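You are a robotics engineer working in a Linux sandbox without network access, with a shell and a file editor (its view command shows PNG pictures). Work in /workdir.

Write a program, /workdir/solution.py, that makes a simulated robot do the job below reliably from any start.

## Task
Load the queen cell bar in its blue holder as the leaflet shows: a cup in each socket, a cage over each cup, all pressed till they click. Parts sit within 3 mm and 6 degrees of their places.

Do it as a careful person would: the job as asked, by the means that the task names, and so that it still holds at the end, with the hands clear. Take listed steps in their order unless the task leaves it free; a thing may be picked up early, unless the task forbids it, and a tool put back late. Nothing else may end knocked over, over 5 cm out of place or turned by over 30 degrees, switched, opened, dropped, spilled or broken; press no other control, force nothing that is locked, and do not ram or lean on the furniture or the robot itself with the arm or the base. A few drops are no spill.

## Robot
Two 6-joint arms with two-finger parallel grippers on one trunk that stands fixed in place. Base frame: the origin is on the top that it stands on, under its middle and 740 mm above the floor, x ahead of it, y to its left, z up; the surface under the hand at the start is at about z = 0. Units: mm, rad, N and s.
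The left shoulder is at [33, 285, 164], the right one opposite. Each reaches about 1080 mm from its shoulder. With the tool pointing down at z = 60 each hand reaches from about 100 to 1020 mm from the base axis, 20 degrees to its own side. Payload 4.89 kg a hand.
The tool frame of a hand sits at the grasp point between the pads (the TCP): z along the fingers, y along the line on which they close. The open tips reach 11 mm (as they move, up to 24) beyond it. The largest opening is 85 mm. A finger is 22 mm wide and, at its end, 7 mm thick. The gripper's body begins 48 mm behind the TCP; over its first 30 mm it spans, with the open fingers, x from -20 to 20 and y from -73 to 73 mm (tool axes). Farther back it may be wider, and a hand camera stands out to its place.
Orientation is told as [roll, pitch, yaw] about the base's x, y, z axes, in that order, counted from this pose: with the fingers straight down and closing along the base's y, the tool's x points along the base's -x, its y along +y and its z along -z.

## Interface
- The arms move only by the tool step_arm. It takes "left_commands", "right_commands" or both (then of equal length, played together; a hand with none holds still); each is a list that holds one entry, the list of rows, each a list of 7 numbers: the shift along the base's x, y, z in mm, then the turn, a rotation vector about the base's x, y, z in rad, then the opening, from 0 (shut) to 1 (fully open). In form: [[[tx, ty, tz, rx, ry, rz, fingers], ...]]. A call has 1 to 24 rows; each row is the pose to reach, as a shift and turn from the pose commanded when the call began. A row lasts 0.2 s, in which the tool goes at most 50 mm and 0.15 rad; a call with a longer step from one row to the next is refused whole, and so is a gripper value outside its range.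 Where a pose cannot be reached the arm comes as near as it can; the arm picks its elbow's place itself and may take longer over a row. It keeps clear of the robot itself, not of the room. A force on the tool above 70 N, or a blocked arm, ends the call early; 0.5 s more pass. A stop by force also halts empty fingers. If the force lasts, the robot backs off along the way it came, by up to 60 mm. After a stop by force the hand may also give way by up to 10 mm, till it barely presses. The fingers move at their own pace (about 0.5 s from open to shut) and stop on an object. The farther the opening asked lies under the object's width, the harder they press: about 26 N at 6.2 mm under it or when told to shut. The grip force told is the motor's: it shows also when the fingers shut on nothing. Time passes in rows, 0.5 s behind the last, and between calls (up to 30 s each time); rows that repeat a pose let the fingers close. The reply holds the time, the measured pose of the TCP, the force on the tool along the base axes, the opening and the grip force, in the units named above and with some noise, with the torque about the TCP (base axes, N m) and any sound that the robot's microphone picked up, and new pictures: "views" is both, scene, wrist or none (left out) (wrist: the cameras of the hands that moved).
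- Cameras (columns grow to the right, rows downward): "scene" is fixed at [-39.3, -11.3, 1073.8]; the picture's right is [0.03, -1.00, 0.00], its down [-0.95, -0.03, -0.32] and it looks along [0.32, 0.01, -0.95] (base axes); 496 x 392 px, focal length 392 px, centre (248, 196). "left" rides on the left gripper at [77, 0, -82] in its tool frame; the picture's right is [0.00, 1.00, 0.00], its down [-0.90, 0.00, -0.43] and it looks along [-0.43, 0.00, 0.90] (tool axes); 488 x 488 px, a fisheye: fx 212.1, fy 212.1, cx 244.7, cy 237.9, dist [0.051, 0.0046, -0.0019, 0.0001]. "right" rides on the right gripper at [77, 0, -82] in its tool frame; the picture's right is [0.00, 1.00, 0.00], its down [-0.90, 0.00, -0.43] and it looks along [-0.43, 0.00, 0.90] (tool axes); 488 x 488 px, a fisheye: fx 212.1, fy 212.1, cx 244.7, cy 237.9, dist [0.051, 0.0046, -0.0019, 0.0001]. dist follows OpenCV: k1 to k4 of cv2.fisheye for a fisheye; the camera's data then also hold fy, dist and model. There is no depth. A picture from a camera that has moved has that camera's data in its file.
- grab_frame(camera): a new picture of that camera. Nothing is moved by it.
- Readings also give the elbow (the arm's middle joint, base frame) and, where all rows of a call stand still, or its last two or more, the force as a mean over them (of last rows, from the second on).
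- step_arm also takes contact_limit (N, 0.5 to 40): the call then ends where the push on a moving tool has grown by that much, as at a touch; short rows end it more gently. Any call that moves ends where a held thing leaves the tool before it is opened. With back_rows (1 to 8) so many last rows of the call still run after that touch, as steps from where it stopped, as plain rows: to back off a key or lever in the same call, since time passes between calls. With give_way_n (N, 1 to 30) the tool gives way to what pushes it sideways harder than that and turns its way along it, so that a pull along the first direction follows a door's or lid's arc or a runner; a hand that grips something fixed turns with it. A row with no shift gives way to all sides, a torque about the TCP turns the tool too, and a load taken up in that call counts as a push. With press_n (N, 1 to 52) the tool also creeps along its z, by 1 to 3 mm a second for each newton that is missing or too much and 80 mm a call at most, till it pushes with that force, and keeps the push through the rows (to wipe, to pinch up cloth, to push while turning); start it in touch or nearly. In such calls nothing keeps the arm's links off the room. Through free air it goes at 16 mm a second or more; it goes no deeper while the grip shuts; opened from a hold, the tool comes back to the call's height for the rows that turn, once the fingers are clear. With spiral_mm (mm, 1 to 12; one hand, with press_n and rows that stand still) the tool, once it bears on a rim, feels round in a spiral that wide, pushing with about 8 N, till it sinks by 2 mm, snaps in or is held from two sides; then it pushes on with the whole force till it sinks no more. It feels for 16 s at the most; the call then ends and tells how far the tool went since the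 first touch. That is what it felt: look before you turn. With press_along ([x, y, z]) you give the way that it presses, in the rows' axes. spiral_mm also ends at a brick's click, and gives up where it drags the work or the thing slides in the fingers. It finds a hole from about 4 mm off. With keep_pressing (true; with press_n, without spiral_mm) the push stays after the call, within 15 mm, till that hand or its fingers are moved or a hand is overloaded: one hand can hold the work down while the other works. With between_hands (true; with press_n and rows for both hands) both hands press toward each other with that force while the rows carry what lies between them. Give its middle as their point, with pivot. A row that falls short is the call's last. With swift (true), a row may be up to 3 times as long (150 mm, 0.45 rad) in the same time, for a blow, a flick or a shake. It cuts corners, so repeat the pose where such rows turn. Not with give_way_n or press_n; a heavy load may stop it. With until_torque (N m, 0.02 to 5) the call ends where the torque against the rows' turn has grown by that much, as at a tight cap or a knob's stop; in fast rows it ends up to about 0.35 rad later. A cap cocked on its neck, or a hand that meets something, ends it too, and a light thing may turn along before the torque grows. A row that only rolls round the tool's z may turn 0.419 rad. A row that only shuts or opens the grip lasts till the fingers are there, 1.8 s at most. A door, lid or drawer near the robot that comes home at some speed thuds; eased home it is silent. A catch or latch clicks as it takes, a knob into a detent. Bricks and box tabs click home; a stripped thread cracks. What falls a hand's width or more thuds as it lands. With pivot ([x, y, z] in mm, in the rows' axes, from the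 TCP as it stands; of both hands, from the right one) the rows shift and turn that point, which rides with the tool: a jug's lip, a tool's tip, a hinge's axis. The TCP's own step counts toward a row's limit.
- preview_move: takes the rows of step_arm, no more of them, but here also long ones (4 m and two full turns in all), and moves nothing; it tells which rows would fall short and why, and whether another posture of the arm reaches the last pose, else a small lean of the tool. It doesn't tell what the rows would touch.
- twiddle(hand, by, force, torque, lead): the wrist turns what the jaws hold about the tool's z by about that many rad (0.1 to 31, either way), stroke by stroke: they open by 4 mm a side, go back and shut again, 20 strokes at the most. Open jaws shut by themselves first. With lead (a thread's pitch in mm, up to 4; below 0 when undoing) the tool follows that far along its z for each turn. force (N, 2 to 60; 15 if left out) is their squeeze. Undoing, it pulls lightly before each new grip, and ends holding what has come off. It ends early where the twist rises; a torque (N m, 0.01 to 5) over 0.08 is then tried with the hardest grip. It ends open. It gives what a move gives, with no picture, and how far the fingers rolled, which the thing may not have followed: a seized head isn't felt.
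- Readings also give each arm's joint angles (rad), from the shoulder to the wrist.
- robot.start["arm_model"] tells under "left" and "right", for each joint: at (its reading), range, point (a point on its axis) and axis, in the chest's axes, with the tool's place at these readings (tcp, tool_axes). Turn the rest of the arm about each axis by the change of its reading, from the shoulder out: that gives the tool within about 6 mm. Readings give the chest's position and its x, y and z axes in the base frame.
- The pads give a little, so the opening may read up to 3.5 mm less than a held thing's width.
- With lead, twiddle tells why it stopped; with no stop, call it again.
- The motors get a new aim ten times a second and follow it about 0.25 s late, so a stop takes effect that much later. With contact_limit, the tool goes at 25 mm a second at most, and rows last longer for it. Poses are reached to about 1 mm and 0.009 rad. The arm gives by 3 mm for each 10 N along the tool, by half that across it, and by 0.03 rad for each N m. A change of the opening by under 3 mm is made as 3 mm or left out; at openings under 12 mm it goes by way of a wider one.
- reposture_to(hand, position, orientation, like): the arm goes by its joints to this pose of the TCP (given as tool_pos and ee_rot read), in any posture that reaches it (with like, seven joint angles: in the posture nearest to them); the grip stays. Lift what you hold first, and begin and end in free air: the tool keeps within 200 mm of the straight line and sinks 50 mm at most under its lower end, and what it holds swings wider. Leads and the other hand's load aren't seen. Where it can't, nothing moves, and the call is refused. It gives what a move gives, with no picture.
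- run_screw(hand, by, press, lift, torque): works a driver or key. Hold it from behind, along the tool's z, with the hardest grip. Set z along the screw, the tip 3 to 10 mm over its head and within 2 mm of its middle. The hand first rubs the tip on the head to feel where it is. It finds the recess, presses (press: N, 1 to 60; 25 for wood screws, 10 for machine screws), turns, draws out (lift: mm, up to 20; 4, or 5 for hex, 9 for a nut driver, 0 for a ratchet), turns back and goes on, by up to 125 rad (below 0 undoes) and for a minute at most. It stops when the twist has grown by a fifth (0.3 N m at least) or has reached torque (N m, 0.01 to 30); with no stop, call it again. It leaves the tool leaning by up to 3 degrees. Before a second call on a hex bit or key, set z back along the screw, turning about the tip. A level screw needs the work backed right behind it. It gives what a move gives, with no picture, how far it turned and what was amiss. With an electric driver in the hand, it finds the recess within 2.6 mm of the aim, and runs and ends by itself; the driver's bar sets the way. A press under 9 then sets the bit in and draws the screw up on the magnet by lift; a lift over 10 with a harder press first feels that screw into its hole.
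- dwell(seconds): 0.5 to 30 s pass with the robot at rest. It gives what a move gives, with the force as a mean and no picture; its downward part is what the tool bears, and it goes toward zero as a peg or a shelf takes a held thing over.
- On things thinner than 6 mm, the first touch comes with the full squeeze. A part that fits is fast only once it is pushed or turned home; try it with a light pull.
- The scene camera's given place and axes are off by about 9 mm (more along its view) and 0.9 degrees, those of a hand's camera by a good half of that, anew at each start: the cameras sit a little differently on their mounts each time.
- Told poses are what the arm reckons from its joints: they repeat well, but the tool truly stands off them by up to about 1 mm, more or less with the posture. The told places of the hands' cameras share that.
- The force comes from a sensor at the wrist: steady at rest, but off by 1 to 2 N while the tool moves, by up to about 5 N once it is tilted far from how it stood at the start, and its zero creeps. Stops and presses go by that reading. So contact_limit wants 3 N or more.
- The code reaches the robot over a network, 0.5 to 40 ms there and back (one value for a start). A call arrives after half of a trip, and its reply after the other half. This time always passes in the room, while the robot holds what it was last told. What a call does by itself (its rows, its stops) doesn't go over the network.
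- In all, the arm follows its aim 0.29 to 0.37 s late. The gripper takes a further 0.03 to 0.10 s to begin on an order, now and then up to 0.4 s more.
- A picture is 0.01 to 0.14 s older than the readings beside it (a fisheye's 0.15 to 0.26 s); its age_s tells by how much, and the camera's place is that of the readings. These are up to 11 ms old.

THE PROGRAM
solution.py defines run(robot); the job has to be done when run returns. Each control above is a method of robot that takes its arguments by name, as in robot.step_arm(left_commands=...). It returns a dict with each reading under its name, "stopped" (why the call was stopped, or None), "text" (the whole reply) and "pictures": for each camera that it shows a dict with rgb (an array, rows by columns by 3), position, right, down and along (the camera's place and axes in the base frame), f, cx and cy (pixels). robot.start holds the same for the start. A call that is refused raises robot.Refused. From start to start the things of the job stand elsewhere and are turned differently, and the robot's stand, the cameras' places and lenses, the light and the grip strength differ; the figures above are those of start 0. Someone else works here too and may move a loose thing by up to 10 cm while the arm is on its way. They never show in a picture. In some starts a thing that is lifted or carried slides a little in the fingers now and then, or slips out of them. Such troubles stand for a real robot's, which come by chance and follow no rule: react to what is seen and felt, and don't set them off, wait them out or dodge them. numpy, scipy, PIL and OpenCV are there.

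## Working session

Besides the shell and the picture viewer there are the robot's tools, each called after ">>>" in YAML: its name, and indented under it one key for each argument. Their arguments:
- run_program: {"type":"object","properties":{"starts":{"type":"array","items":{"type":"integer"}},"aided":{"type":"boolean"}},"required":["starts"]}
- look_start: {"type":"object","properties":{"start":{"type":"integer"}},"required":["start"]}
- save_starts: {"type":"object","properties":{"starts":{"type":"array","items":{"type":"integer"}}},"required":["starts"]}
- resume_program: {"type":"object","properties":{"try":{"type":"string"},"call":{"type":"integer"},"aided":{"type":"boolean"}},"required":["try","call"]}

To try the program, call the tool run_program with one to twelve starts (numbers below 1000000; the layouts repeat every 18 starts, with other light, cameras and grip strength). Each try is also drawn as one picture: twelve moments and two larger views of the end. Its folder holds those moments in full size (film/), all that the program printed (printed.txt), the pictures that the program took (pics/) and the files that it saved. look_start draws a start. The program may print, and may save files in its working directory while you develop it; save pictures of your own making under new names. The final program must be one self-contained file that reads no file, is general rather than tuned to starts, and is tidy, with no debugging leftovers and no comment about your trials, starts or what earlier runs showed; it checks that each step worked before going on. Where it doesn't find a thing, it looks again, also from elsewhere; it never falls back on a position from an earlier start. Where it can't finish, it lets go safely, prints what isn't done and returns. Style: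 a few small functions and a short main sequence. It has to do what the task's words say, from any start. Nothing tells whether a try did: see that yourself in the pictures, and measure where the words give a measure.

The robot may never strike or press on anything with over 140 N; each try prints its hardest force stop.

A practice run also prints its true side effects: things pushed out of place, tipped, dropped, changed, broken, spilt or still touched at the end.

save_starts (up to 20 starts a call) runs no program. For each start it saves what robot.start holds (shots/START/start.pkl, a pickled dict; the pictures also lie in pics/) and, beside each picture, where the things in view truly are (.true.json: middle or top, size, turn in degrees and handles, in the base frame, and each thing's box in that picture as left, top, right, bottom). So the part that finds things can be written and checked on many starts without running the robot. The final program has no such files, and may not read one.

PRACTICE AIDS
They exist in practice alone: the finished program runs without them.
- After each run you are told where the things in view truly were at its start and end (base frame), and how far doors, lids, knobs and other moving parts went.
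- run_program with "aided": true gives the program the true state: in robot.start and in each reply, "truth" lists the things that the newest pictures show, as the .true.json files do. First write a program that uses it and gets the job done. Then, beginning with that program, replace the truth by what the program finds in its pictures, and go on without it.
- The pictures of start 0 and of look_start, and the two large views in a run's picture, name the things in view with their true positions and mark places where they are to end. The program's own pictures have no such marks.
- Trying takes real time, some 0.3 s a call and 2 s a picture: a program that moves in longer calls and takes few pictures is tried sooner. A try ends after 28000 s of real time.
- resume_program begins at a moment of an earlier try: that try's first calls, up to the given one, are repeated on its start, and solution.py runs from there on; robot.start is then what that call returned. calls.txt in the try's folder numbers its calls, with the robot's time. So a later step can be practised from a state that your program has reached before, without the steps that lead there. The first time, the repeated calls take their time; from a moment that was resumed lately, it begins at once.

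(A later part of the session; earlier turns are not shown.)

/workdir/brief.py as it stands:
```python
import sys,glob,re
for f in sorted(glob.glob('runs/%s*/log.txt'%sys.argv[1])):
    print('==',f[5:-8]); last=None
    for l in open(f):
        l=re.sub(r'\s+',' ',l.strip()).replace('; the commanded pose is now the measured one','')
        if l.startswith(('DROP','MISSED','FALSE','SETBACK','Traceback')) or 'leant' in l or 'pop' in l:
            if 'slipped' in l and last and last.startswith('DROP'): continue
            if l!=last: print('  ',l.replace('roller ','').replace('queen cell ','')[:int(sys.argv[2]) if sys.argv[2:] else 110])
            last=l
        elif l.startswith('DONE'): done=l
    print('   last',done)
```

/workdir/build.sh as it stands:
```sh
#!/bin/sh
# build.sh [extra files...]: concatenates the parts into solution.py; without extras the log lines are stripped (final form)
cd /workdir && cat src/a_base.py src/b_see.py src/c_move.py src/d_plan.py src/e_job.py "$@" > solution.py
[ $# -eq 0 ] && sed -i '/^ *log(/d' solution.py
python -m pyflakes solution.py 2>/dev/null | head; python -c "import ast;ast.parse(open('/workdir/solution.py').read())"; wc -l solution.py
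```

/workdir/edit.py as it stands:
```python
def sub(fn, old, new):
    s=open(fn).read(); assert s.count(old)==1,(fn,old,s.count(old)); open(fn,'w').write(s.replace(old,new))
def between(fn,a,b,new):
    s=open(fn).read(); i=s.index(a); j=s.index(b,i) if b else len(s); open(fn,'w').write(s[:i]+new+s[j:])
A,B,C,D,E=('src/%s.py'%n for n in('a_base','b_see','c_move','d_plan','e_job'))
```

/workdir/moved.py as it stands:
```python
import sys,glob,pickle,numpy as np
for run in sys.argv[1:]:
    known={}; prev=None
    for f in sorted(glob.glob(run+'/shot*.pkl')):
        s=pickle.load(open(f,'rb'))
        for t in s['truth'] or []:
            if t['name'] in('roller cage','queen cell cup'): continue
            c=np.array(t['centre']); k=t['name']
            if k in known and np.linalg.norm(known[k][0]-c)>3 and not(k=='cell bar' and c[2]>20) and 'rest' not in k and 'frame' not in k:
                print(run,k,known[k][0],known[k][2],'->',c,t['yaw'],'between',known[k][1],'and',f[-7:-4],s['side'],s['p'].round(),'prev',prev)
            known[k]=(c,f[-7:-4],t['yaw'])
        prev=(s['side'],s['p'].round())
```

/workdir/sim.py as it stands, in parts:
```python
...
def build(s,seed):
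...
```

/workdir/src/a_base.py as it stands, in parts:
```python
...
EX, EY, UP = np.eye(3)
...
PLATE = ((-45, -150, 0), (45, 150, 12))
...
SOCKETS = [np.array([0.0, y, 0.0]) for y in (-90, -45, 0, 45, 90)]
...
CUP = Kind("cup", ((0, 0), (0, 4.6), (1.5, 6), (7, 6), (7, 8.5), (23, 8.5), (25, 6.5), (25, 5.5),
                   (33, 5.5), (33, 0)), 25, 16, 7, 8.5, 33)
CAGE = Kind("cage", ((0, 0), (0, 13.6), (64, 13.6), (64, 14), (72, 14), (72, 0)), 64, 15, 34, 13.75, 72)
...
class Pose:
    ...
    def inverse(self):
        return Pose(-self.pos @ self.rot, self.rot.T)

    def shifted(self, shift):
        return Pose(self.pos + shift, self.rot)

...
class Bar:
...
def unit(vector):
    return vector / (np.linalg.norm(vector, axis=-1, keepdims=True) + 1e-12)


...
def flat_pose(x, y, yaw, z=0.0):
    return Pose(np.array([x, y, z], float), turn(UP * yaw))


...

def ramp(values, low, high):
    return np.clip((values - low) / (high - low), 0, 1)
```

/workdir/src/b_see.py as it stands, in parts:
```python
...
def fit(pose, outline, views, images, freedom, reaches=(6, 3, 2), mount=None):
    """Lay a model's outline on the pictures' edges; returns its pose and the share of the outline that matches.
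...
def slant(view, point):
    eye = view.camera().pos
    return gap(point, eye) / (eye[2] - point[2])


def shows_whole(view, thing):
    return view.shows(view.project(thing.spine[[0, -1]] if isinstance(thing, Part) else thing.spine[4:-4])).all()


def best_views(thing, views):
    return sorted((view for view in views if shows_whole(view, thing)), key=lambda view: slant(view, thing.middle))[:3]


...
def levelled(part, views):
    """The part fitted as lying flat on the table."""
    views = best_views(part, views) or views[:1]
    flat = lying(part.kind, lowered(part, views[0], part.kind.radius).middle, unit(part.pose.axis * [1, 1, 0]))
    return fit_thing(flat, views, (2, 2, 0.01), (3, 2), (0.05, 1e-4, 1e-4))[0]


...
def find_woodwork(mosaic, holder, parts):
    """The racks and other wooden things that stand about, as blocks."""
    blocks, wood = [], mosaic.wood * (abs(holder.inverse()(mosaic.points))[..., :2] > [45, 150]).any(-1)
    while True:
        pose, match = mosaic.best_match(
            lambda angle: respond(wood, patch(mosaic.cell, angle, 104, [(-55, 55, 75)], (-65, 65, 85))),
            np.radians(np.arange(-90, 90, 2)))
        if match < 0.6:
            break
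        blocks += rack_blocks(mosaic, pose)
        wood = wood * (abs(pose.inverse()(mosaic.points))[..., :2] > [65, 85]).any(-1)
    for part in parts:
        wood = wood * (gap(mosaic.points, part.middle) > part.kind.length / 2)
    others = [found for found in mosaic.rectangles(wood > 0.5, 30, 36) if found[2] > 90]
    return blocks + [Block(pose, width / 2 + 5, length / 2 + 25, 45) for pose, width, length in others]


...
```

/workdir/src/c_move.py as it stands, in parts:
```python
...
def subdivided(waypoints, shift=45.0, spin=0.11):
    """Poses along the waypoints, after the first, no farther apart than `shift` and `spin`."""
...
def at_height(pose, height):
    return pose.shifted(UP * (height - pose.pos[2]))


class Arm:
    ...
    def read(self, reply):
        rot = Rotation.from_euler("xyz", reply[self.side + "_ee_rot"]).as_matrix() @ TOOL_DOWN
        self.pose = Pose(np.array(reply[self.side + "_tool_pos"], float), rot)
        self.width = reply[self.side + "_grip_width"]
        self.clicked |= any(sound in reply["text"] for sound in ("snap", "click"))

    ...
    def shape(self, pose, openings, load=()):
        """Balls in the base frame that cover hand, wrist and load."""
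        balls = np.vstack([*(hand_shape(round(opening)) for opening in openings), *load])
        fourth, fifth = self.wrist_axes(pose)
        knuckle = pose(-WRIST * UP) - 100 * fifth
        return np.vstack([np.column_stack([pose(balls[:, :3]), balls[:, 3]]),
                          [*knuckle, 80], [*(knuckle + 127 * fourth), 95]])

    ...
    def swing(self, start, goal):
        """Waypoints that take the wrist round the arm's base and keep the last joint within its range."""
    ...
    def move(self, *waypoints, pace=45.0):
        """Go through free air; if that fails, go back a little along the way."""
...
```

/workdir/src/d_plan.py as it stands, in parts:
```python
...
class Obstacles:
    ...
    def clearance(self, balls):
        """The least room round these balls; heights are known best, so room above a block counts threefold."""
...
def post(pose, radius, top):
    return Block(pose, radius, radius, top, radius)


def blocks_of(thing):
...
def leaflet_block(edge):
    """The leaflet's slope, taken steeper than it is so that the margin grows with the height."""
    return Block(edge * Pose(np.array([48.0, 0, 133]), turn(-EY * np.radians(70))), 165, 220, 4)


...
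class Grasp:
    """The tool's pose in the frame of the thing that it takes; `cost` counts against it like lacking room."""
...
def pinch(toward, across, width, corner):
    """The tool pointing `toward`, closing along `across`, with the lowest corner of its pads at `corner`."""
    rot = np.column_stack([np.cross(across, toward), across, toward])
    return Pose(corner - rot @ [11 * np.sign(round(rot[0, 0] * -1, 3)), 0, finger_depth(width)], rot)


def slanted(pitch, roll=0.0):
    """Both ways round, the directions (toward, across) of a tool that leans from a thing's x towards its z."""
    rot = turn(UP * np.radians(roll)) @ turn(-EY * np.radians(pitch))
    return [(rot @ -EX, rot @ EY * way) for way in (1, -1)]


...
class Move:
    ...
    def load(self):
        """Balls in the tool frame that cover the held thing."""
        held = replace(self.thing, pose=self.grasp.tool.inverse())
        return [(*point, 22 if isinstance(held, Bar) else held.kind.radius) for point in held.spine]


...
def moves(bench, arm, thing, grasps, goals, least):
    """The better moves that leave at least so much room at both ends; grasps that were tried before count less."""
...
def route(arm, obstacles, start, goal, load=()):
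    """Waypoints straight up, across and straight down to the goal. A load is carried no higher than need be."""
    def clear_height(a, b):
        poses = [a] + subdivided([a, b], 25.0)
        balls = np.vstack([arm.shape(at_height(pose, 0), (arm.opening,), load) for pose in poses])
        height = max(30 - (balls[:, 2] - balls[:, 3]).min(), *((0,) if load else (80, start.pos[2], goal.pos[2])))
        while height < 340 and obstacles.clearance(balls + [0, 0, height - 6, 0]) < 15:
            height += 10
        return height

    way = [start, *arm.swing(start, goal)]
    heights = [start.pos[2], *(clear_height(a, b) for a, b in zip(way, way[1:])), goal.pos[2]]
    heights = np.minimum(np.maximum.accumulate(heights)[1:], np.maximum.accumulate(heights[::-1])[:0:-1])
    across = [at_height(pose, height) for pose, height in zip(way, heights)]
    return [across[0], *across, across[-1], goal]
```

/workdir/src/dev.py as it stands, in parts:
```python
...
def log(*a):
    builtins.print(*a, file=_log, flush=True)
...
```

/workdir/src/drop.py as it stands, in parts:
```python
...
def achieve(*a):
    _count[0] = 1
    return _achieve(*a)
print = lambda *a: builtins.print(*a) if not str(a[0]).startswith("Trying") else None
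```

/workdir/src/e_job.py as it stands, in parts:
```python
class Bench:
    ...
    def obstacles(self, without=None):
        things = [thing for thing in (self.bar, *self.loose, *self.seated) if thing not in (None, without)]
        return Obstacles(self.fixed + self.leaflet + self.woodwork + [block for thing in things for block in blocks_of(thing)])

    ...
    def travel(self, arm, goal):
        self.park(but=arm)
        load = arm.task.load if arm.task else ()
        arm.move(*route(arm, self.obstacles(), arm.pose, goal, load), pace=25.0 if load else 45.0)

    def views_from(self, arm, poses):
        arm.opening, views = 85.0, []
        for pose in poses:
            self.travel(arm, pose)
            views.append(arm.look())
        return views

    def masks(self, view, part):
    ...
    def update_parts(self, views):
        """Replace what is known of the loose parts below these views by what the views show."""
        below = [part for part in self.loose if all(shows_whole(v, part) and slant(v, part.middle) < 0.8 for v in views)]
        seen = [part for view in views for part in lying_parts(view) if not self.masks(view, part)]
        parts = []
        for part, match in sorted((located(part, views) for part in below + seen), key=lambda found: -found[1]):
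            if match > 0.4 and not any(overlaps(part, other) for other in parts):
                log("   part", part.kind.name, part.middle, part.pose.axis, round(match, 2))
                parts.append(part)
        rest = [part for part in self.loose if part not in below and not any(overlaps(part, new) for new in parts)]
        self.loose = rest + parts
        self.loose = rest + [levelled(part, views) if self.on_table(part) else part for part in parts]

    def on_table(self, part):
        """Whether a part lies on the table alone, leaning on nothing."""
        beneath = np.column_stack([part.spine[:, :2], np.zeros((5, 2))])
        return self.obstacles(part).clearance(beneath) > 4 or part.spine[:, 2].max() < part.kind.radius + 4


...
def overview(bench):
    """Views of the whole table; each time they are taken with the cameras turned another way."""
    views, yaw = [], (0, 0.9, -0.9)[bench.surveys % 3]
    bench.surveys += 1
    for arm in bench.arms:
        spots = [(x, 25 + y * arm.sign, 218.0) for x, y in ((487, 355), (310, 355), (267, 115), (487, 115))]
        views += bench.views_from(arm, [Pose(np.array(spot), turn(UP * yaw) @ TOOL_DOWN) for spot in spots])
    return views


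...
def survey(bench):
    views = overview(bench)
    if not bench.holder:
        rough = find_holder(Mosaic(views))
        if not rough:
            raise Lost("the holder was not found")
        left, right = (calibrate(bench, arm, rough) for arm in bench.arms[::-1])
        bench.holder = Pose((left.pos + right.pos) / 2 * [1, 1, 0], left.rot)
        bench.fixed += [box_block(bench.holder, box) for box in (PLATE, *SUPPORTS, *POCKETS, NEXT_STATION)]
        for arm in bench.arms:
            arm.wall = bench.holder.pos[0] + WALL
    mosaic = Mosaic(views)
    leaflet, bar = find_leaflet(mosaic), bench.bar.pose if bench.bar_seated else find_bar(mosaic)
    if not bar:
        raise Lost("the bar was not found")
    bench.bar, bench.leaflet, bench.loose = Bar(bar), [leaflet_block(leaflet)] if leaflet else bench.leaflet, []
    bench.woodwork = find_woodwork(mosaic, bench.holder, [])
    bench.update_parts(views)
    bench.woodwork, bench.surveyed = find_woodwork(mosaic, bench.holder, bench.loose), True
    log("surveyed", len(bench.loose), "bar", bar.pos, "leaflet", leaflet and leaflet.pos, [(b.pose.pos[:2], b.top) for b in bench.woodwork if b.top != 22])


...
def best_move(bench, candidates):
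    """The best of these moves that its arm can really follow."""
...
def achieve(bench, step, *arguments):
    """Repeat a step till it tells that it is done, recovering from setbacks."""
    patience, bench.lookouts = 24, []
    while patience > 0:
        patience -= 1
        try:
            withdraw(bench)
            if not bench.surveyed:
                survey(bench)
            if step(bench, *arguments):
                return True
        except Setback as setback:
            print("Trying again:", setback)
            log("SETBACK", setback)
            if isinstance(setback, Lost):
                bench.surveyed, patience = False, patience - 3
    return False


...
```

>>> run_program:
  starts: [142,138,127,133,137,131]
  aided: true

```text
start 142: the program ran to its end; ended at 1515 s after 745 calls; force stops 0; side effects: none; picture: runs/021_start142/film.png
truly, at the start (base frame, mm): cell bar middle [173.0, 160.0, 12.0], turned -88.0 degrees; queen cell cup middle [398.0, 148.0, 9.0], turned -29.0 degrees; roller cage middle [369.0, -238.0, 24.0], turned 51.0 degrees; queen cell cup middle [184.0, 360.0, 9.0], turned 12.0 degrees; roller cage middle [203.0, -93.0, 14.0], turned 83.0 degrees; queen cell cup middle [220.0, 176.0, 9.0], turned 92.0 degrees; roller cage middle [374.0, -309.0, 19.0], turned -48.0 degrees; queen cell cup middle [363.0, 196.0, 9.0], turned -63.0 degrees; roller cage middle [177.0, -223.0, 14.0], turned -168.0 degrees; queen cell cup middle [107.0, 149.0, 9.0], turned 141.0 degrees; roller cage middle [511.0, -293.0, 14.0], turned -54.0 degrees; cell bar leaflet middle [543.0, 136.0, 133.0], turned -92.0 degrees; cage rack middle [371.0, -202.0, 11.0], turned -95.0 degrees
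truly, at the end (base frame, mm): cell bar middle [290.0, 91.0, 34.0], turned 90.0 degrees; roller cage middle [290.0, 1.0, 73.0], turned -173.0 degrees; roller cage middle [290.0, 136.0, 73.0], turned -85.0 degrees; roller cage middle [290.0, 46.0, 73.0], turned -58.0 degrees; queen cell cup middle [290.0, 1.0, 55.0], turned 158.0 degrees; roller cage middle [290.0, 91.0, 73.0], turned -177.0 degrees; roller cage middle [290.0, 181.0, 73.0], turned -130.0 degrees; cup rack middle [290.0, 355.0, 10.0], turned -90.0 degrees; cell bar leaflet middle [543.0, 136.0, 133.0], turned -92.0 degrees; cage rack middle [370.0, -202.0, 11.0], turned -95.0 degrees
The cell bar is loaded.

start 138: the program ran to its end; ended at 1459 s after 735 calls; force stops 0; side effects: none; picture: runs/021_start138/film.png
truly, at the start (base frame, mm): cell bar middle [230.0, -232.0, 12.0], turned -90.0 degrees; queen cell cup middle [260.0, 340.0, 9.0], turned 176.0 degrees; roller cage middle [226.0, 195.0, 14.0], turned 127.0 degrees; queen cell cup middle [158.0, -46.0, 9.0], turned 2.0 degrees; roller cage middle [319.0, -7.0, 26.0], turned -43.0 degrees; queen cell cup middle [188.0, 51.0, 9.0], turned 87.0 degrees; roller cage middle [304.0, -82.0, 26.0], turned 152.0 degrees; queen cell cup middle [418.0, 73.0, 9.0], turned -128.0 degrees; roller cage middle [358.0, -382.0, 14.0], turned -166.0 degrees; queen cell cup middle [364.0, 381.0, 9.0], turned 112.0 degrees; roller cage middle [414.0, -72.0, 20.0], turned 127.0 degrees; cell bar leaflet middle [616.0, -111.0, 133.0], turned -92.0 degrees; cage rack middle [340.0, -275.0, 11.0], turned -90.0 degrees; cup rack middle [340.0, 255.0, 10.0], turned -90.0 degrees
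truly, at the end (base frame, mm): cell bar middle [340.0, -10.0, 34.0], turned -90.0 degrees; roller cage middle [340.0, -55.0, 73.0], turned 24.0 degrees; queen cell cup middle [340.0, -100.0, 55.0], turned -38.0 degrees; roller cage middle [340.0, 80.0, 73.0], turned 9.0 degrees; roller cage middle [340.0, -10.0, 73.0], turned -155.0 degrees; roller cage middle [340.0, -100.0, 73.0], turned -113.0 degrees; queen cell cup middle [340.0, -10.0, 55.0], turned 159.0 degrees; roller cage middle [340.0, 35.0, 73.0], turned 135.0 degrees; frame bottom bar middle [370.0, 575.0, 25.0], turned -90.0 degrees; frame top bar middle [310.0, 575.0, 30.0], turned -90.0 degrees; bar rest middle [340.0, 575.0, 10.0], turned -90.0 degrees; cage rack middle [340.0, -275.0, 11.0], turned -90.0 degrees; cup rack middle [340.0, 255.0, 10.0], turned -90.0 degrees
The cell bar is loaded.

start 127: the program ran to its end; ended at 1625 s after 805 calls; force stops 0; side effects: none; picture: runs/021_start127/film.png
truly, at the start (base frame, mm): cell bar middle [120.0, 53.0, 12.0], turned 107.0 degrees; queen cell cup middle [324.0, 454.0, 9.0], turned -94.0 degrees; roller cage middle [470.0, -42.0, 14.0], turned 164.0 degrees; queen cell cup middle [237.0, 199.0, 9.0], turned -54.0 degrees; roller cage middle [144.0, -104.0, 14.0], turned 87.0 degrees; queen cell cup middle [334.0, 403.0, 9.0], turned 27.0 degrees; roller cage middle [414.0, -121.0, 14.0], turned -81.0 degrees; queen cell cup middle [260.0, 110.0, 9.0], turned 4.0 degrees; roller cage middle [335.0, -327.0, 14.0], turned 7.0 degrees; queen cell cup middle [320.0, 31.0, 21.0], turned 93.0 degrees; roller cage middle [389.0, -288.0, 24.0], turned 66.0 degrees; cell bar leaflet middle [586.0, -23.0, 133.0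], turned -96.0 degrees; cage rack middle [371.0, -228.0, 11.0], turned -83.0 degrees; cup rack middle [340.0, 305.0, 10.0], turned -90.0 degrees
truly, at the end (base frame, mm): cell bar middle [340.0, 39.0, 34.0], turned 90.0 degrees; queen cell cup middle [340.0, -6.0, 55.0], turned 58.0 degrees; roller cage middle [340.0, -51.0, 73.0], turned -45.0 degrees; queen cell cup middle [340.0, 84.0, 55.0], turned -60.0 degrees; roller cage middle [340.0, 129.0, 73.0], turned 82.0 degrees; queen cell cup middle [340.0, 129.0, 55.0], turned 47.0 degrees; roller cage middle [340.0, 39.0, 73.0], turned -124.0 degrees; roller cage middle [340.0, -6.0, 73.0], turned -5.0 degrees; queen cell cup middle [340.0, -51.0, 55.0], turned 127.0 degrees; roller cage middle [340.0, 84.0, 73.0], turned -89.0 degrees; cup rack middle [340.0, 305.0, 10.0], turned -90.0 degrees; cage rack middle [371.0, -228.0, 11.0], turned -83.0 degrees
The cell bar is loaded.

start 133: the program ran to its end; ended at 1719 s after 828 calls; force stops 0; side effects: none; picture: runs/021_start133/film.png
truly, at the start (base frame, mm): cell bar middle [109.0, 166.0, 12.0], turned -104.0 degrees; queen cell cup middle [286.0, 463.0, 9.0], turned 151.0 degrees; roller cage middle [211.0, 201.0, 14.0], turned 56.0 degrees; queen cell cup middle [208.0, 452.0, 9.0], turned 134.0 degrees; roller cage middle [380.0, 40.0, 14.0], turned 152.0 degrees; queen cell cup middle [457.0, 371.0, 9.0], turned -95.0 degrees; roller cage middle [438.0, -68.0, 14.0], turned -7.0 degrees; queen cell cup middle [292.0, 106.0, 21.0], turned -40.0 degrees; roller cage middle [419.0, -308.0, 14.0], turned 153.0 degrees; queen cell cup middle [404.0, 152.0, 9.0], turned 109.0 degrees; roller cage middle [143.0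, -143.0, 14.0], turned 39.0 degrees; cell bar leaflet middle [558.0, 32.0, 133.0], turned -90.0 degrees; cup rack middle [351.0, 336.0, 10.0], turned -124.0 degrees; cage rack middle [353.0, -216.0, 11.0], turned -61.0 degrees
truly, at the end (base frame, mm): cell bar middle [290.0, 89.0, 34.0], turned 90.0 degrees; roller cage middle [73.0, 330.0, 14.0], turned -69.0 degrees; roller cage middle [290.0, 134.0, 73.0], turned -109.0 degrees; roller cage middle [290.0, 44.0, 73.0], turned 40.0 degrees; queen cell cup middle [290.0, -1.0, 55.0], turned 106.0 degrees; roller cage middle [290.0, 179.0, 73.0], turned -81.0 degrees; queen cell cup middle [290.0, 44.0, 55.0], turned 59.0 degrees; roller cage middle [290.0, 89.0, 73.0], turned -111.0 degrees; cup rack middle [351.0, 336.0, 10.0], turned -124.0 degrees; frame bottom bar middle [320.0, 675.0, 25.0], turned -90.0 degrees; frame top bar middle [260.0, 675.0, 30.0], turned -90.0 degrees; bar rest middle [290.0, 675.0, 10.0], turned -90.0 degrees; cage rack middle [353.0, -216.0, 11.0], turned -61.0 degrees
Not done: cage 5

start 137: the program ran to its end; ended at 1546 s after 763 calls; force stops 0; side effects: none; picture: runs/021_start137/film.png
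truly, at the start (base frame, mm): cell bar middle [151.0, -53.0, 12.0], turned -90.0 degrees; queen cell cup middle [226.0, 387.0, 9.0], turned -87.0 degrees; roller cage middle [346.0, 43.0, 26.0], turned -15.0 degrees; queen cell cup middle [427.0, 224.0, 9.0], turned -105.0 degrees; roller cage middle [268.0, -103.0, 17.0], turned 54.0 degrees; queen cell cup middle [464.0, 283.0, 9.0], turned 177.0 degrees; roller cage middle [418.0, -52.0, 14.0], turned -129.0 degrees; queen cell cup middle [248.0, 220.0, 9.0], turned -60.0 degrees; roller cage middle [246.0, 40.0, 14.0], turned -4.0 degrees; queen cell cup middle [464.0, 213.0, 9.0], turned -105.0 degrees; roller cage middle [395.0, -330.0, 14.0], turned -11.0 degrees; cell bar leaflet middle [594.0, 52.0, 133.0], turned -90.0 degrees; cup rack middle [340.0, 305.0, 10.0], turned -90.0 degrees
truly, at the end (base frame, mm): cell bar middle [340.0, 40.0, 34.0], turned -90.0 degrees; roller cage middle [340.0, 85.0, 73.0], turned -135.0 degrees; roller cage middle [340.0, -50.0, 73.0], turned -166.0 degrees; roller cage middle [340.0, -5.0, 73.0], turned 122.0 degrees; queen cell cup middle [340.0, -50.0, 55.0], turned 118.0 degrees; roller cage middle [340.0, 130.0, 73.0], turned 55.0 degrees; roller cage middle [340.0, 40.0, 73.0], turned -151.0 degrees; frame bottom bar middle [370.0, 625.0, 25.0], turned -90.0 degrees; frame top bar middle [310.0, 625.0, 30.0], turned -90.0 degrees; bar rest middle [340.0, 625.0, 10.0], turned -90.0 degrees; cup rack middle [340.0, 305.0, 10.0], turned -90.0 degrees; cage rack middle [317.0, -212.0, 11.0], turned -97.0 degrees
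The cell bar is loaded.

start 131: the program ran to its end; ended at 1859 s after 999 calls; force stops 0; side effects: cb cage on the floor; picture: runs/021_start131/film.png
truly, at the start (base frame, mm): cell bar middle [136.0, 42.0, 12.0], turned -94.0 degrees; queen cell cup middle [252.0, 269.0, 9.0], turned 62.0 degrees; roller cage middle [459.0, -99.0, 14.0], turned -121.0 degrees; queen cell cup middle [223.0, 353.0, 9.0], turned 63.0 degrees; roller cage middle [228.0, -250.0, 14.0], turned -107.0 degrees; queen cell cup middle [467.0, 244.0, 9.0], turned -150.0 degrees; roller cage middle [465.0, -273.0, 14.0], turned 23.0 degrees; queen cell cup middle [185.0, 252.0, 9.0], turned -55.0 degrees; roller cage middle [233.0, -305.0, 14.0], turned -162.0 degrees; queen cell cup middle [302.0, 13.0, 21.0], turned 95.0 degrees; roller cage middle [459.0, -212.0, 14.0], turned -180.0 degrees; cell bar leaflet middle [599.0, 40.0, 133.0], turned -90.0 degrees; cage rack middle [330.0, -224.0, 11.0], turned -91.0 degrees; cup rack middle [340.0, 305.0, 10.0], turned -90.0 degrees
truly, at the end (base frame, mm): cell bar middle [339.0, 40.0, 34.0], turned -90.0 degrees; roller cage middle [339.0, 40.0, 73.0], turned -86.0 degrees; roller cage middle [339.0, -5.0, 73.0], turned 65.0 degrees; queen cell cup middle [339.0, -50.0, 55.0], turned 79.0 degrees; roller cage middle [339.0, 130.0, 73.0], turned -80.0 degrees; roller cage middle [339.0, 85.0, 73.0], turned -137.0 degrees; queen cell cup middle [339.0, -5.0, 55.0], turned 7.0 degrees; frame bottom bar middle [370.0, 625.0, 25.0], turned -90.0 degrees; frame top bar middle [310.0, 625.0, 30.0], turned -90.0 degrees; bar rest middle [340.0, 625.0, 10.0], turned -90.0 degrees; cup rack middle [340.0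, 305.0, 10.0], turned -90.0 degrees; cage rack middle [330.0, -224.0, 11.0], turned -91.0 degrees
Not done: cage 5
```

```bash
cd /workdir; python brief.py 021 100 | sed 's/SETBACK/S:/; s/ shots.*//; s/\. / /g' | awk '{printf "%s%s", ($1=="=="?"\n":";"), $0}' | sed 's/  */ /g'; echo; python moved.py runs/021* | cut -c1-150
```

```text
== 021_start127; DROP cup [324.3 -14 103.5]; DROP cup [322.2 66.2 95.4]; DROP cup [294.9 299.9 67.1]; DROP cage [181.4 -39.4 57.5]; DROP cage [ 226.6 -137.1 60.7]; DROP cage [ 389.8 -147.7 157.3]; DROP cage [324.3 -37.7 152.8]; S: 1.035294117647059 is not a number from 0 to 1; S: no cage is in sight; last DONE cage 5
== 021_start131; DROP cup [254.8 -48.4 76.3]; DROP cup [320.8 13.9 102.5]; MISSED cup [331.0, 13.0, 51.0] tilt 0 holder [ -9.07 -26.71 50.99]; DROP cup [344.5 127.7 97.8]; MISSED cup [223.0, 353.0, 9.0] tilt 90 holder [-116.5 313.49 9.09]; FALSE cup [218.61 346.03 8.5 ]; S: on a closer look there is no room for the fingers; DROP cup [379.9 93.5 99 ]; DROP cup [205 158.2 57.5]; DROP cage [300.2 -96.3 149.2]; DROP cage [362.1 -86.9 167.2]; MISSED cage [-1108.0, 33.0, -726.0] tilt 90 holder [-1447.95 -4.01 -726.16]; S: no cage is in sight; MISSED cage [-1108.0, 33.0, -726.0] tilt 90 holder [-1447.95 -4.01 -726.16]; S: no cage is in sight; MISSED cage [-1108.0, 33.0, -726.0] tilt 90 holder [-1447.95 -4.01 -726.16]; S: no cage is in sight; MISSED cage [-1108.0, 33.0, -726.0] tilt 90 holder [-1447.95 -4.01 -726.16]; S: no cage is in sight; MISSED cage [-1108.0, 33.0, -726.0] tilt 90 holder [-1447.95 -4.01 -726.16]; S: no cage is in sight; MISSED cage [-1108.0, 33.0, -726.0] tilt 90 holder [-1447.95 -4.01 -726.16]; S: no cage is in sight; last DONE cage 4
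== 021_start133; DROP cup [187.4 20.3 61.2]; MISSED cup [208.0, 452.0, 9.0] tilt 90 holder [-80.93 362.31 9.06]; DROP cup [189.4 99.5 81.5]; DROP cup [207.2 -9.9 67.9]; DROP cup [267.1 42 132.6]; DROP cage [279.1 132.7 168.5]; MISSED cage [73.0, 330.0, 14.0] tilt 90 holder [-216.24 240.66 14.03]; FALSE cage [ 87.18 335.89 13.75]; DROP cage [ 461.5 -184.8 130.1]; S: 1.035294117647059 is not a number from 0 to 1; S: nothing can be got at; MISSED cage [73.0, 330.0, 14.0] tilt 90 holder [-216.24 240.66 14.03]; S: no cage is in sight; MISSED cage [73.0, 330.0, 14.0] tilt 90 holder [-216.24 240.66 14.03]; S: no cage is in sight; MISSED cage [73.0, 330.0, 14.0] tilt 90 holder [-216.24 240.66 14.03]; FALSE cage [ 70.05 335.32 13.75]; S: nothing can be got at; MISSED cage [73.0, 330.0, 14.0] tilt 90 holder [-216.24 240.66 14.03]; S: no cage is in sight; MISSED cage [73.0, 330.0, 14.0] tilt 90 holder [-216.24 240.66 14.03]; S: no cage is in sight; last DONE cage 4
== 021_start137; DROP cup [331.6 47.6 99.4]; DROP cup [367.2 121.7 98 ]; DROP cage [352.1 140.5 153.1]; MISSED cage [341.0, 130.0, 74.0] tilt 0 holder [ 1.14 89.93 74.01]; DROP cage [350.7 74.6 168.2]; DROP cage [401.4 -6.6 134.5]; DROP cage [ 459.9 -199.9 67.9]; DROP cage [223.4 124.2 79.6]; last DONE cage 5
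== 021_start138; DROP cup [286.3 -99.4 100.4]; DROP cup [267.7 3.4 72.7]; DROP cup [365.8 94.2 98.8]; DROP cage [363.3 40.6 197.1]; DROP cage [ 343 -158.5 132.7]; last DONE cage 5
== 021_start142; DROP bar [234.4 119 85.8]; S: on a closer look there is no room for the fingers; DROP cup [189 100.1 60.9]; DROP cage [283.4 109 167.5]; FALSE cup [315.47 586.14 22.55]; DROP cage [ 491.5 -288 64.2]; DROP cage [310.5 -46.7 166.2]; last DONE cage 5
```

```bash
cd /workdir; cat > t_roll.py <<'E'
import glob,re,pickle,sys,numpy as np
out=[]
for run in sorted(glob.glob('runs/02[01]*')):
    L=open(run+'/log.txt').read().split('\n'); last=0; thing=None
    def T(a,b):
        d={}
        for i in range(a,b):
            try: s=pickle.load(open(run+'/shot%03d.pkl'%i,'rb'))
            except: continue
            for t in s['truth'] or []:
                if t['name'] in('roller cage','queen cell cup') and t['centre'][2]<50: d[tuple(t['centre'])]=t['name'][-4:]
        return d
    placed=[]
    for l in L:
        if l.startswith('  shot'): last=int(l.split()[1])
        if l.startswith('DROP') or 'left the tool' in l:
            p=np.array(re.findall(r'\[(.*?)\]',l)[0].replace(',',' ').split(),float)
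            before=T(0,last+1); after=T(last+1,last+9)
            new=[(k,v) for k,v in after.items() if all(np.linalg.norm(np.array(k)-b)>6 for b in before)]
            if new:
                k,v=min(new,key=lambda kv:np.linalg.norm(np.array(kv[0][:2])-p[:2])); out.append((v,int(p[2]),int(np.linalg.norm(np.array(k[:2])-p[:2])),[int(a) for a in k]))
for o in sorted(out): print(*o,end='; ')
E
python t_roll.py
```

```text
 cup 57 0 [205, 159, 9];  cup 60 36 [153, 106, 9];  cup 61 58 [158, -30, 9];  cup 61 108 [507, -276, 9];  cup 67 89 [136, 45, 9];  cup 67 92 [203, 295, 9];  cup 76 101 [176, -113, 9];  cup 79 19 [214, 139, 9];  cup 81 30 [162, 113, 9];  cup 95 130 [199, 22, 9];  cup 97 158 [263, -8, 9];  cup 98 78 [446, 117, 9];  cup 98 127 [422, 209, 9];  cup 99 43 [418, 72, 9];  cup 99 69 [401, 56, 9];  cup 100 82 [216, -142, 9];  cup 103 85 [272, -82, 9];  cup 104 18 [370, 65, 9];  cup 104 38 [482, 379, 9];  cup 104 111 [517, 453, 9];  cup 130 15 [470, 258, 9];  cup 132 62 [221, 84, 9]; cage 57 5 [182, -34, 14]; cage 60 19 [242, -149, 14]; cage 64 50 [445, -268, 14]; cage 67 9 [469, -200, 14]; cage 72 51 [217, -4, 14]; cage 79 11 [218, 134, 14]; cage 130 22 [306, -6, 26]; cage 130 47 [448, -230, 14]; cage 132 61 [285, -178, 14]; cage 134 123 [406, 117, 14]; cage 149 96 [383, -146, 23]; cage 152 183 [198, 96, 14]; cage 157 43 [412, -110, 14]; cage 166 42 [291, -85, 20]; cage 167 66 [350, 107, 22]; cage 167 69 [409, -138, 14]; cage 168 138 [412, -50, 14]; cage 168 285 [73, 330, 14]; cage 190 71 [237, -171, 24]; cage 190 293 [343, -520, -726]; cage 197 374 [540, 371, 14]; 
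```

```bash
cd /workdir; python - <<'E'
exec(open('edit.py').read())
sub(D,'''        return [(*point, 22 if isinstance(held, Bar) else held.kind.radius) for point in held.spine]''',
'''        radius = 22 if isinstance(held, Bar) else held.kind.radius
        return [(*point + 0.6 * radius * unit(held.middle - point), radius) for point in held.spine]''')
sub(D,'''            height += 10
''','''            height += 8
''')
sub(D,'''    way = [start, *arm.swing(start, goal)]
''','''    way = [start, *subdivided([start, *arm.swing(start, goal)], 45.0, 0.11 if not load else 0.22)]
''')
sub(D,'''subdivided([start, *arm.swing(start, goal)], 45.0, 0.11 if not load else 0.22)]''','''subdivided([start, *arm.swing(start, goal)], 44.0, 0.21)]''')
sub(E,'''        for pose in poses:
            self.travel(arm, pose)
''','''        for pose in poses:
            while self.obstacles().clearance(arm.shape(pose, (85,))) < 15:
                pose = pose.shifted(UP * 15)
            self.travel(arm, pose)
''')
sub(E,'''if all(shows_whole(v, part) and''','''if any(shows_whole(v, part) and''')
sub(E,'''    """Views of the whole table; each time they are taken with the cameras turned another way."""
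    views, yaw = [], (0, 0.9, -0.9)[bench.surveys % 3]''','''    """Views of the whole table; when they have to be repeated, the cameras are turned another way."""
    views, yaw = [], (0, 0.9, -2, -0.9, 2)[bench.surveys % 5]''')
sub(E,'((487, 355), (310, 355), (267, 115), (487, 115))','((475, 355), (310, 355), (267, 115), (475, 115))')
sub(E,'''    bench.bar, bench.leaflet, bench.loose = Bar(bar), [leaflet_block(leaflet)] if leaflet else bench.leaflet, []''',
'''    bench.bar, bench.leaflet = Bar(bar), [leaflet_block(leaflet)] if leaflet else bench.leaflet''')
sub(E,'patience, bench.lookouts = 24, []','patience, bench.surveys, bench.lookouts = 30, 0, []')
E
sed -n '/def update_parts/,/def on_table/p' src/e_job.py; python sim.py 1 12 -v | grep "^('ca\|^1" | cut -c1-170
```

```text
    def update_parts(self, views):
        """Replace what is known of the loose parts below these views by what the views show."""
        below = [part for part in self.loose if any(shows_whole(v, part) and slant(v, part.middle) < 0.8 for v in views)]
        seen = [part for view in views for part in lying_parts(view) if not self.masks(view, part)]
        parts = []
        for part, match in sorted((located(part, views) for part in below + seen), key=lambda found: -found[1]):
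            if match > 0.4 and not any(overlaps(part, other) for other in parts):
                log("   part", part.kind.name, part.middle, part.pose.axis, round(match, 2))
                parts.append(part)
        rest = [part for part in self.loose if part not in below and not any(overlaps(part, new) for new in parts)]
        self.loose = rest + parts
        self.loose = rest + [levelled(part, views) if self.on_table(part) else part for part in parts]

    def on_table(self, part):
('ca', [81, 81, 81, 81, 81, 81, 81, 81, 73, 73, 73, 73, 73, 73, 73, 57])
('ca', [73, 73, 73, 65, 65, 65, 65, 65, 57, 57, 57, 57, 57])
('ca', [61, 80, 82, 86, 90, 94, 98, 103, 115, 151, 153, 154, 154, 154])
('ca', [59, 68, 69, 72, 72, 72, 89, 92, 95, 107, 182, 185, 188, 190, 192, 193, 194, 194, 194])
('ca', [67, 75, 81, 87, 92, 112, 114, 156, 156, 156, 156])
('ca', [59, 67, 69, 70, 73, 76, 79, 82, 82, 82, 85, 88, 107, 117, 135, 153, 154, 154, 154])
('ca', [65, 65, 65, 57, 57, 57, 57])
('ca', [63, 67, 73, 78, 91, 102, 128, 145, 145, 145, 145])
12 ok ca12 ca12 | | | | cu11 | cu10 | | | | | ca12 | 10s []
```

```bash
cd /workdir; cat > t_dbg.py <<'E'
import sys; sys.argv=['x']
exec(open('sim.py').read().split("if __name__")[0])
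b=build(12,1)
_ins=insert
def insert(bench,move,lead):
    if lead>30:
        arm=move.arm; start=move.goal.shifted(UP*(lead+6))*move.grasp.tool; O=bench.obstacles()
        w=route(arm,O,arm.pose,start,move.load); top=w[-2].pos[2]
        balls=arm.shape(at_height(start,top-8),(arm.opening,),move.load)-[0,0,6,0]
        c=[O.clearance(x[None]) for x in balls]; i=int(np.argmin(c))
        print('goal z',start.pos[2].round(),'top',top.round(),'axis',start.axis,'ball',i,len(balls),balls[i],round(c[i],1),move.goal.pos)
    _ins(bench,move,lead)
steps=[("bar",seat_bar)]+[(f"{k.name}{n}",set_part,k,so) for k,SS in((CUP,SOCKETS),(CAGE,SOCKETS[::-1])) for n,so in enumerate(SS,1)]
while steps and achieve(b,*steps[0][1:]): steps.pop(0)
E
python t_dbg.py
```

```text
goal z 140.0 top 155.0 axis [-0.7 -0.3 -0.6] ball 97 104 [340.   80.   86.   13.8] 3.7 [340.  80.  37.]
goal z 140.0 top 195.0 axis [ 0.1  0.8 -0.6] ball 97 104 [340.   35.  125.8  13.8] 17.5 [340.  35.  37.]
goal z 140.0 top 156.0 axis [-0.1  0.8 -0.6] ball 97 104 [340.  -10.   87.4  13.8] 7.9 [340. -10.  37.]
goal z 140.0 top 154.0 axis [-0.6  0.5 -0.6] ball 97 104 [340.  -55.   85.8  13.8] 3.1 [340. -55.  37.]
goal z 130.0 top 146.0 axis [-0.6  0.5 -0.6] ball 97 104 [ 340.  -100.    86.9   13.8] 6.4 [ 340. -100.   37.]
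```

```bash
cd /workdir; ./build.sh; awk 'length>120{print FILENAME":"FNR": "length}' src/[a-e]_*.py | wc -l; awk 'length>120 && !/^ *log\(/{print substr(FILENAME,5,1)":"FNR": "$0}' src/[a-e]_*.py; python - <<'E'
import re
s=open('/workdir/solution.py').read()
for n in set(re.findall(r'def (\w+)',s))|set(re.findall(r'^([A-Z_]+)\b',s,re.M)):
    if len(re.findall(r'\b'+n+r'\b',s))<2: print('unused',n)
E
```

```text
1293 solution.py
9
d:105:         grasps += [Grasp(to_bar * pinch(*way, 36, np.array([2, 0, place])), 36, 36 + 2 * margin, cost) for way in slanted(pitch)]
e:8:         self.fixed = [post(flat_pose(10, 0, 0), 50, 110)] + [post(flat_pose(*arm.base[:2], 0), 80, 110) for arm in self.arms]
e:15:         return Obstacles(self.fixed + self.leaflet + self.woodwork + [block for thing in things for block in blocks_of(thing)])
e:44:         below = [part for part in self.loose if any(shows_whole(v, part) and slant(v, part.middle) < 0.8 for v in views)]
e:85:     pose, match = fit(holder, holder_outline, views, blueness, (10, 10, 0.5, 1e-3, 1e-3, 0.05), (14, 8, 4, 2, 2), arm.mount)
e:175:         return best_move(bench, [move for arm in arms for option in options for move in moves(bench, arm, *option, least)])
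e:313:     on_holder = [part for part in bench.loose if (abs(bench.holder.inverse()(part.spine))[:, :2] < [45, 150]).all(1).any()]
unused __call__
unused run
unused __mul__
```

```bash
cd /workdir; python - <<'E'
exec(open('edit.py').read())
sub(D,'''        grasps += [Grasp(to_bar * pinch(*way, 36, np.array([2, 0, place])), 36, 36 + 2 * margin, cost) for way in slanted(pitch)]''',
'''        corner = np.array([2, 0, place])
        grasps += [Grasp(to_bar * pinch(*way, 36, corner), 36, 36 + 2 * margin, cost) for way in slanted(pitch)]''')
sub(E,'''        self.fixed = [post(flat_pose(10, 0, 0), 50, 110)] + [post(flat_pose(*arm.base[:2], 0), 80, 110) for arm in self.arms]''',
'''        self.fixed = [post(flat_pose(10, 0, 0), 50, 110)]
        self.fixed += [post(flat_pose(*arm.base[:2], 0), 80, 110) for arm in self.arms]''')
sub(E,'''        return Obstacles(self.fixed + self.leaflet + self.woodwork + [block for thing in things for block in blocks_of(thing)])''',
'''        blocks = [block for thing in things for block in blocks_of(thing)]
        return Obstacles(self.fixed + self.leaflet + self.woodwork + blocks)''')
sub(E,'''        below = [part for part in self.loose if any(shows_whole(v, part) and slant(v, part.middle) < 0.8 for v in views)]''',
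'''        below = [part for part in self.loose if any(slant(view, part.middle) < 0.8 for view in best_views(part, views))]''')
sub(E,'''    pose, match = fit(holder, holder_outline, views, blueness, (10, 10, 0.5, 1e-3, 1e-3, 0.05), (14, 8, 4, 2, 2), arm.mount)''',
'''    freedom = (10, 10, 0.5, 1e-3, 1e-3, 0.05)
    pose, match = fit(holder, holder_outline, views, blueness, freedom, (14, 8, 4, 2, 2), arm.mount)''')
sub(E,'''        return best_move(bench, [move for arm in arms for option in options for move in moves(bench, arm, *option, least)])''',
'''        candidates = [move for arm in arms for option in options for move in moves(bench, arm, *option, least)]
        return best_move(bench, candidates)''')
sub(E,'''    on_holder = [part for part in bench.loose if (abs(bench.holder.inverse()(part.spine))[:, :2] < [45, 150]).all(1).any()]''',
'''    on_holder = [part for part in bench.loose if over(bench.holder, PLATE, part.spine).any()]''')
sub(A,'''def ramp(''','''def over(pose, box, points):
    """Which points lie above a box that is centred on this pose."""
    return (abs(pose.inverse()(points))[..., :2] < box[1][:2]).all(-1)


def ramp(''')
sub(B,'''mosaic.wood * (abs(holder.inverse()(mosaic.points))[..., :2] > [45, 150]).any(-1)''','''mosaic.wood * ~over(holder, PLATE, mosaic.points)''')
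sub(E,'''        self.loose = rest + parts
        self.loose = rest + [levelled(part, views) if self.on_table(part) else part for part in parts]''',
'''        self.loose = rest + parts
        self.loose[len(rest):] = [levelled(part, views) if self.on_table(part) else part for part in parts]''')
E
awk 'length>120 && !/^ *log\(/{print substr(FILENAME,5,1)":"FNR": "$0}' src/[a-e]_*.py;  ./build.sh src/dev.py; cp -r src src_v4
```

```text
1366 solution.py
```

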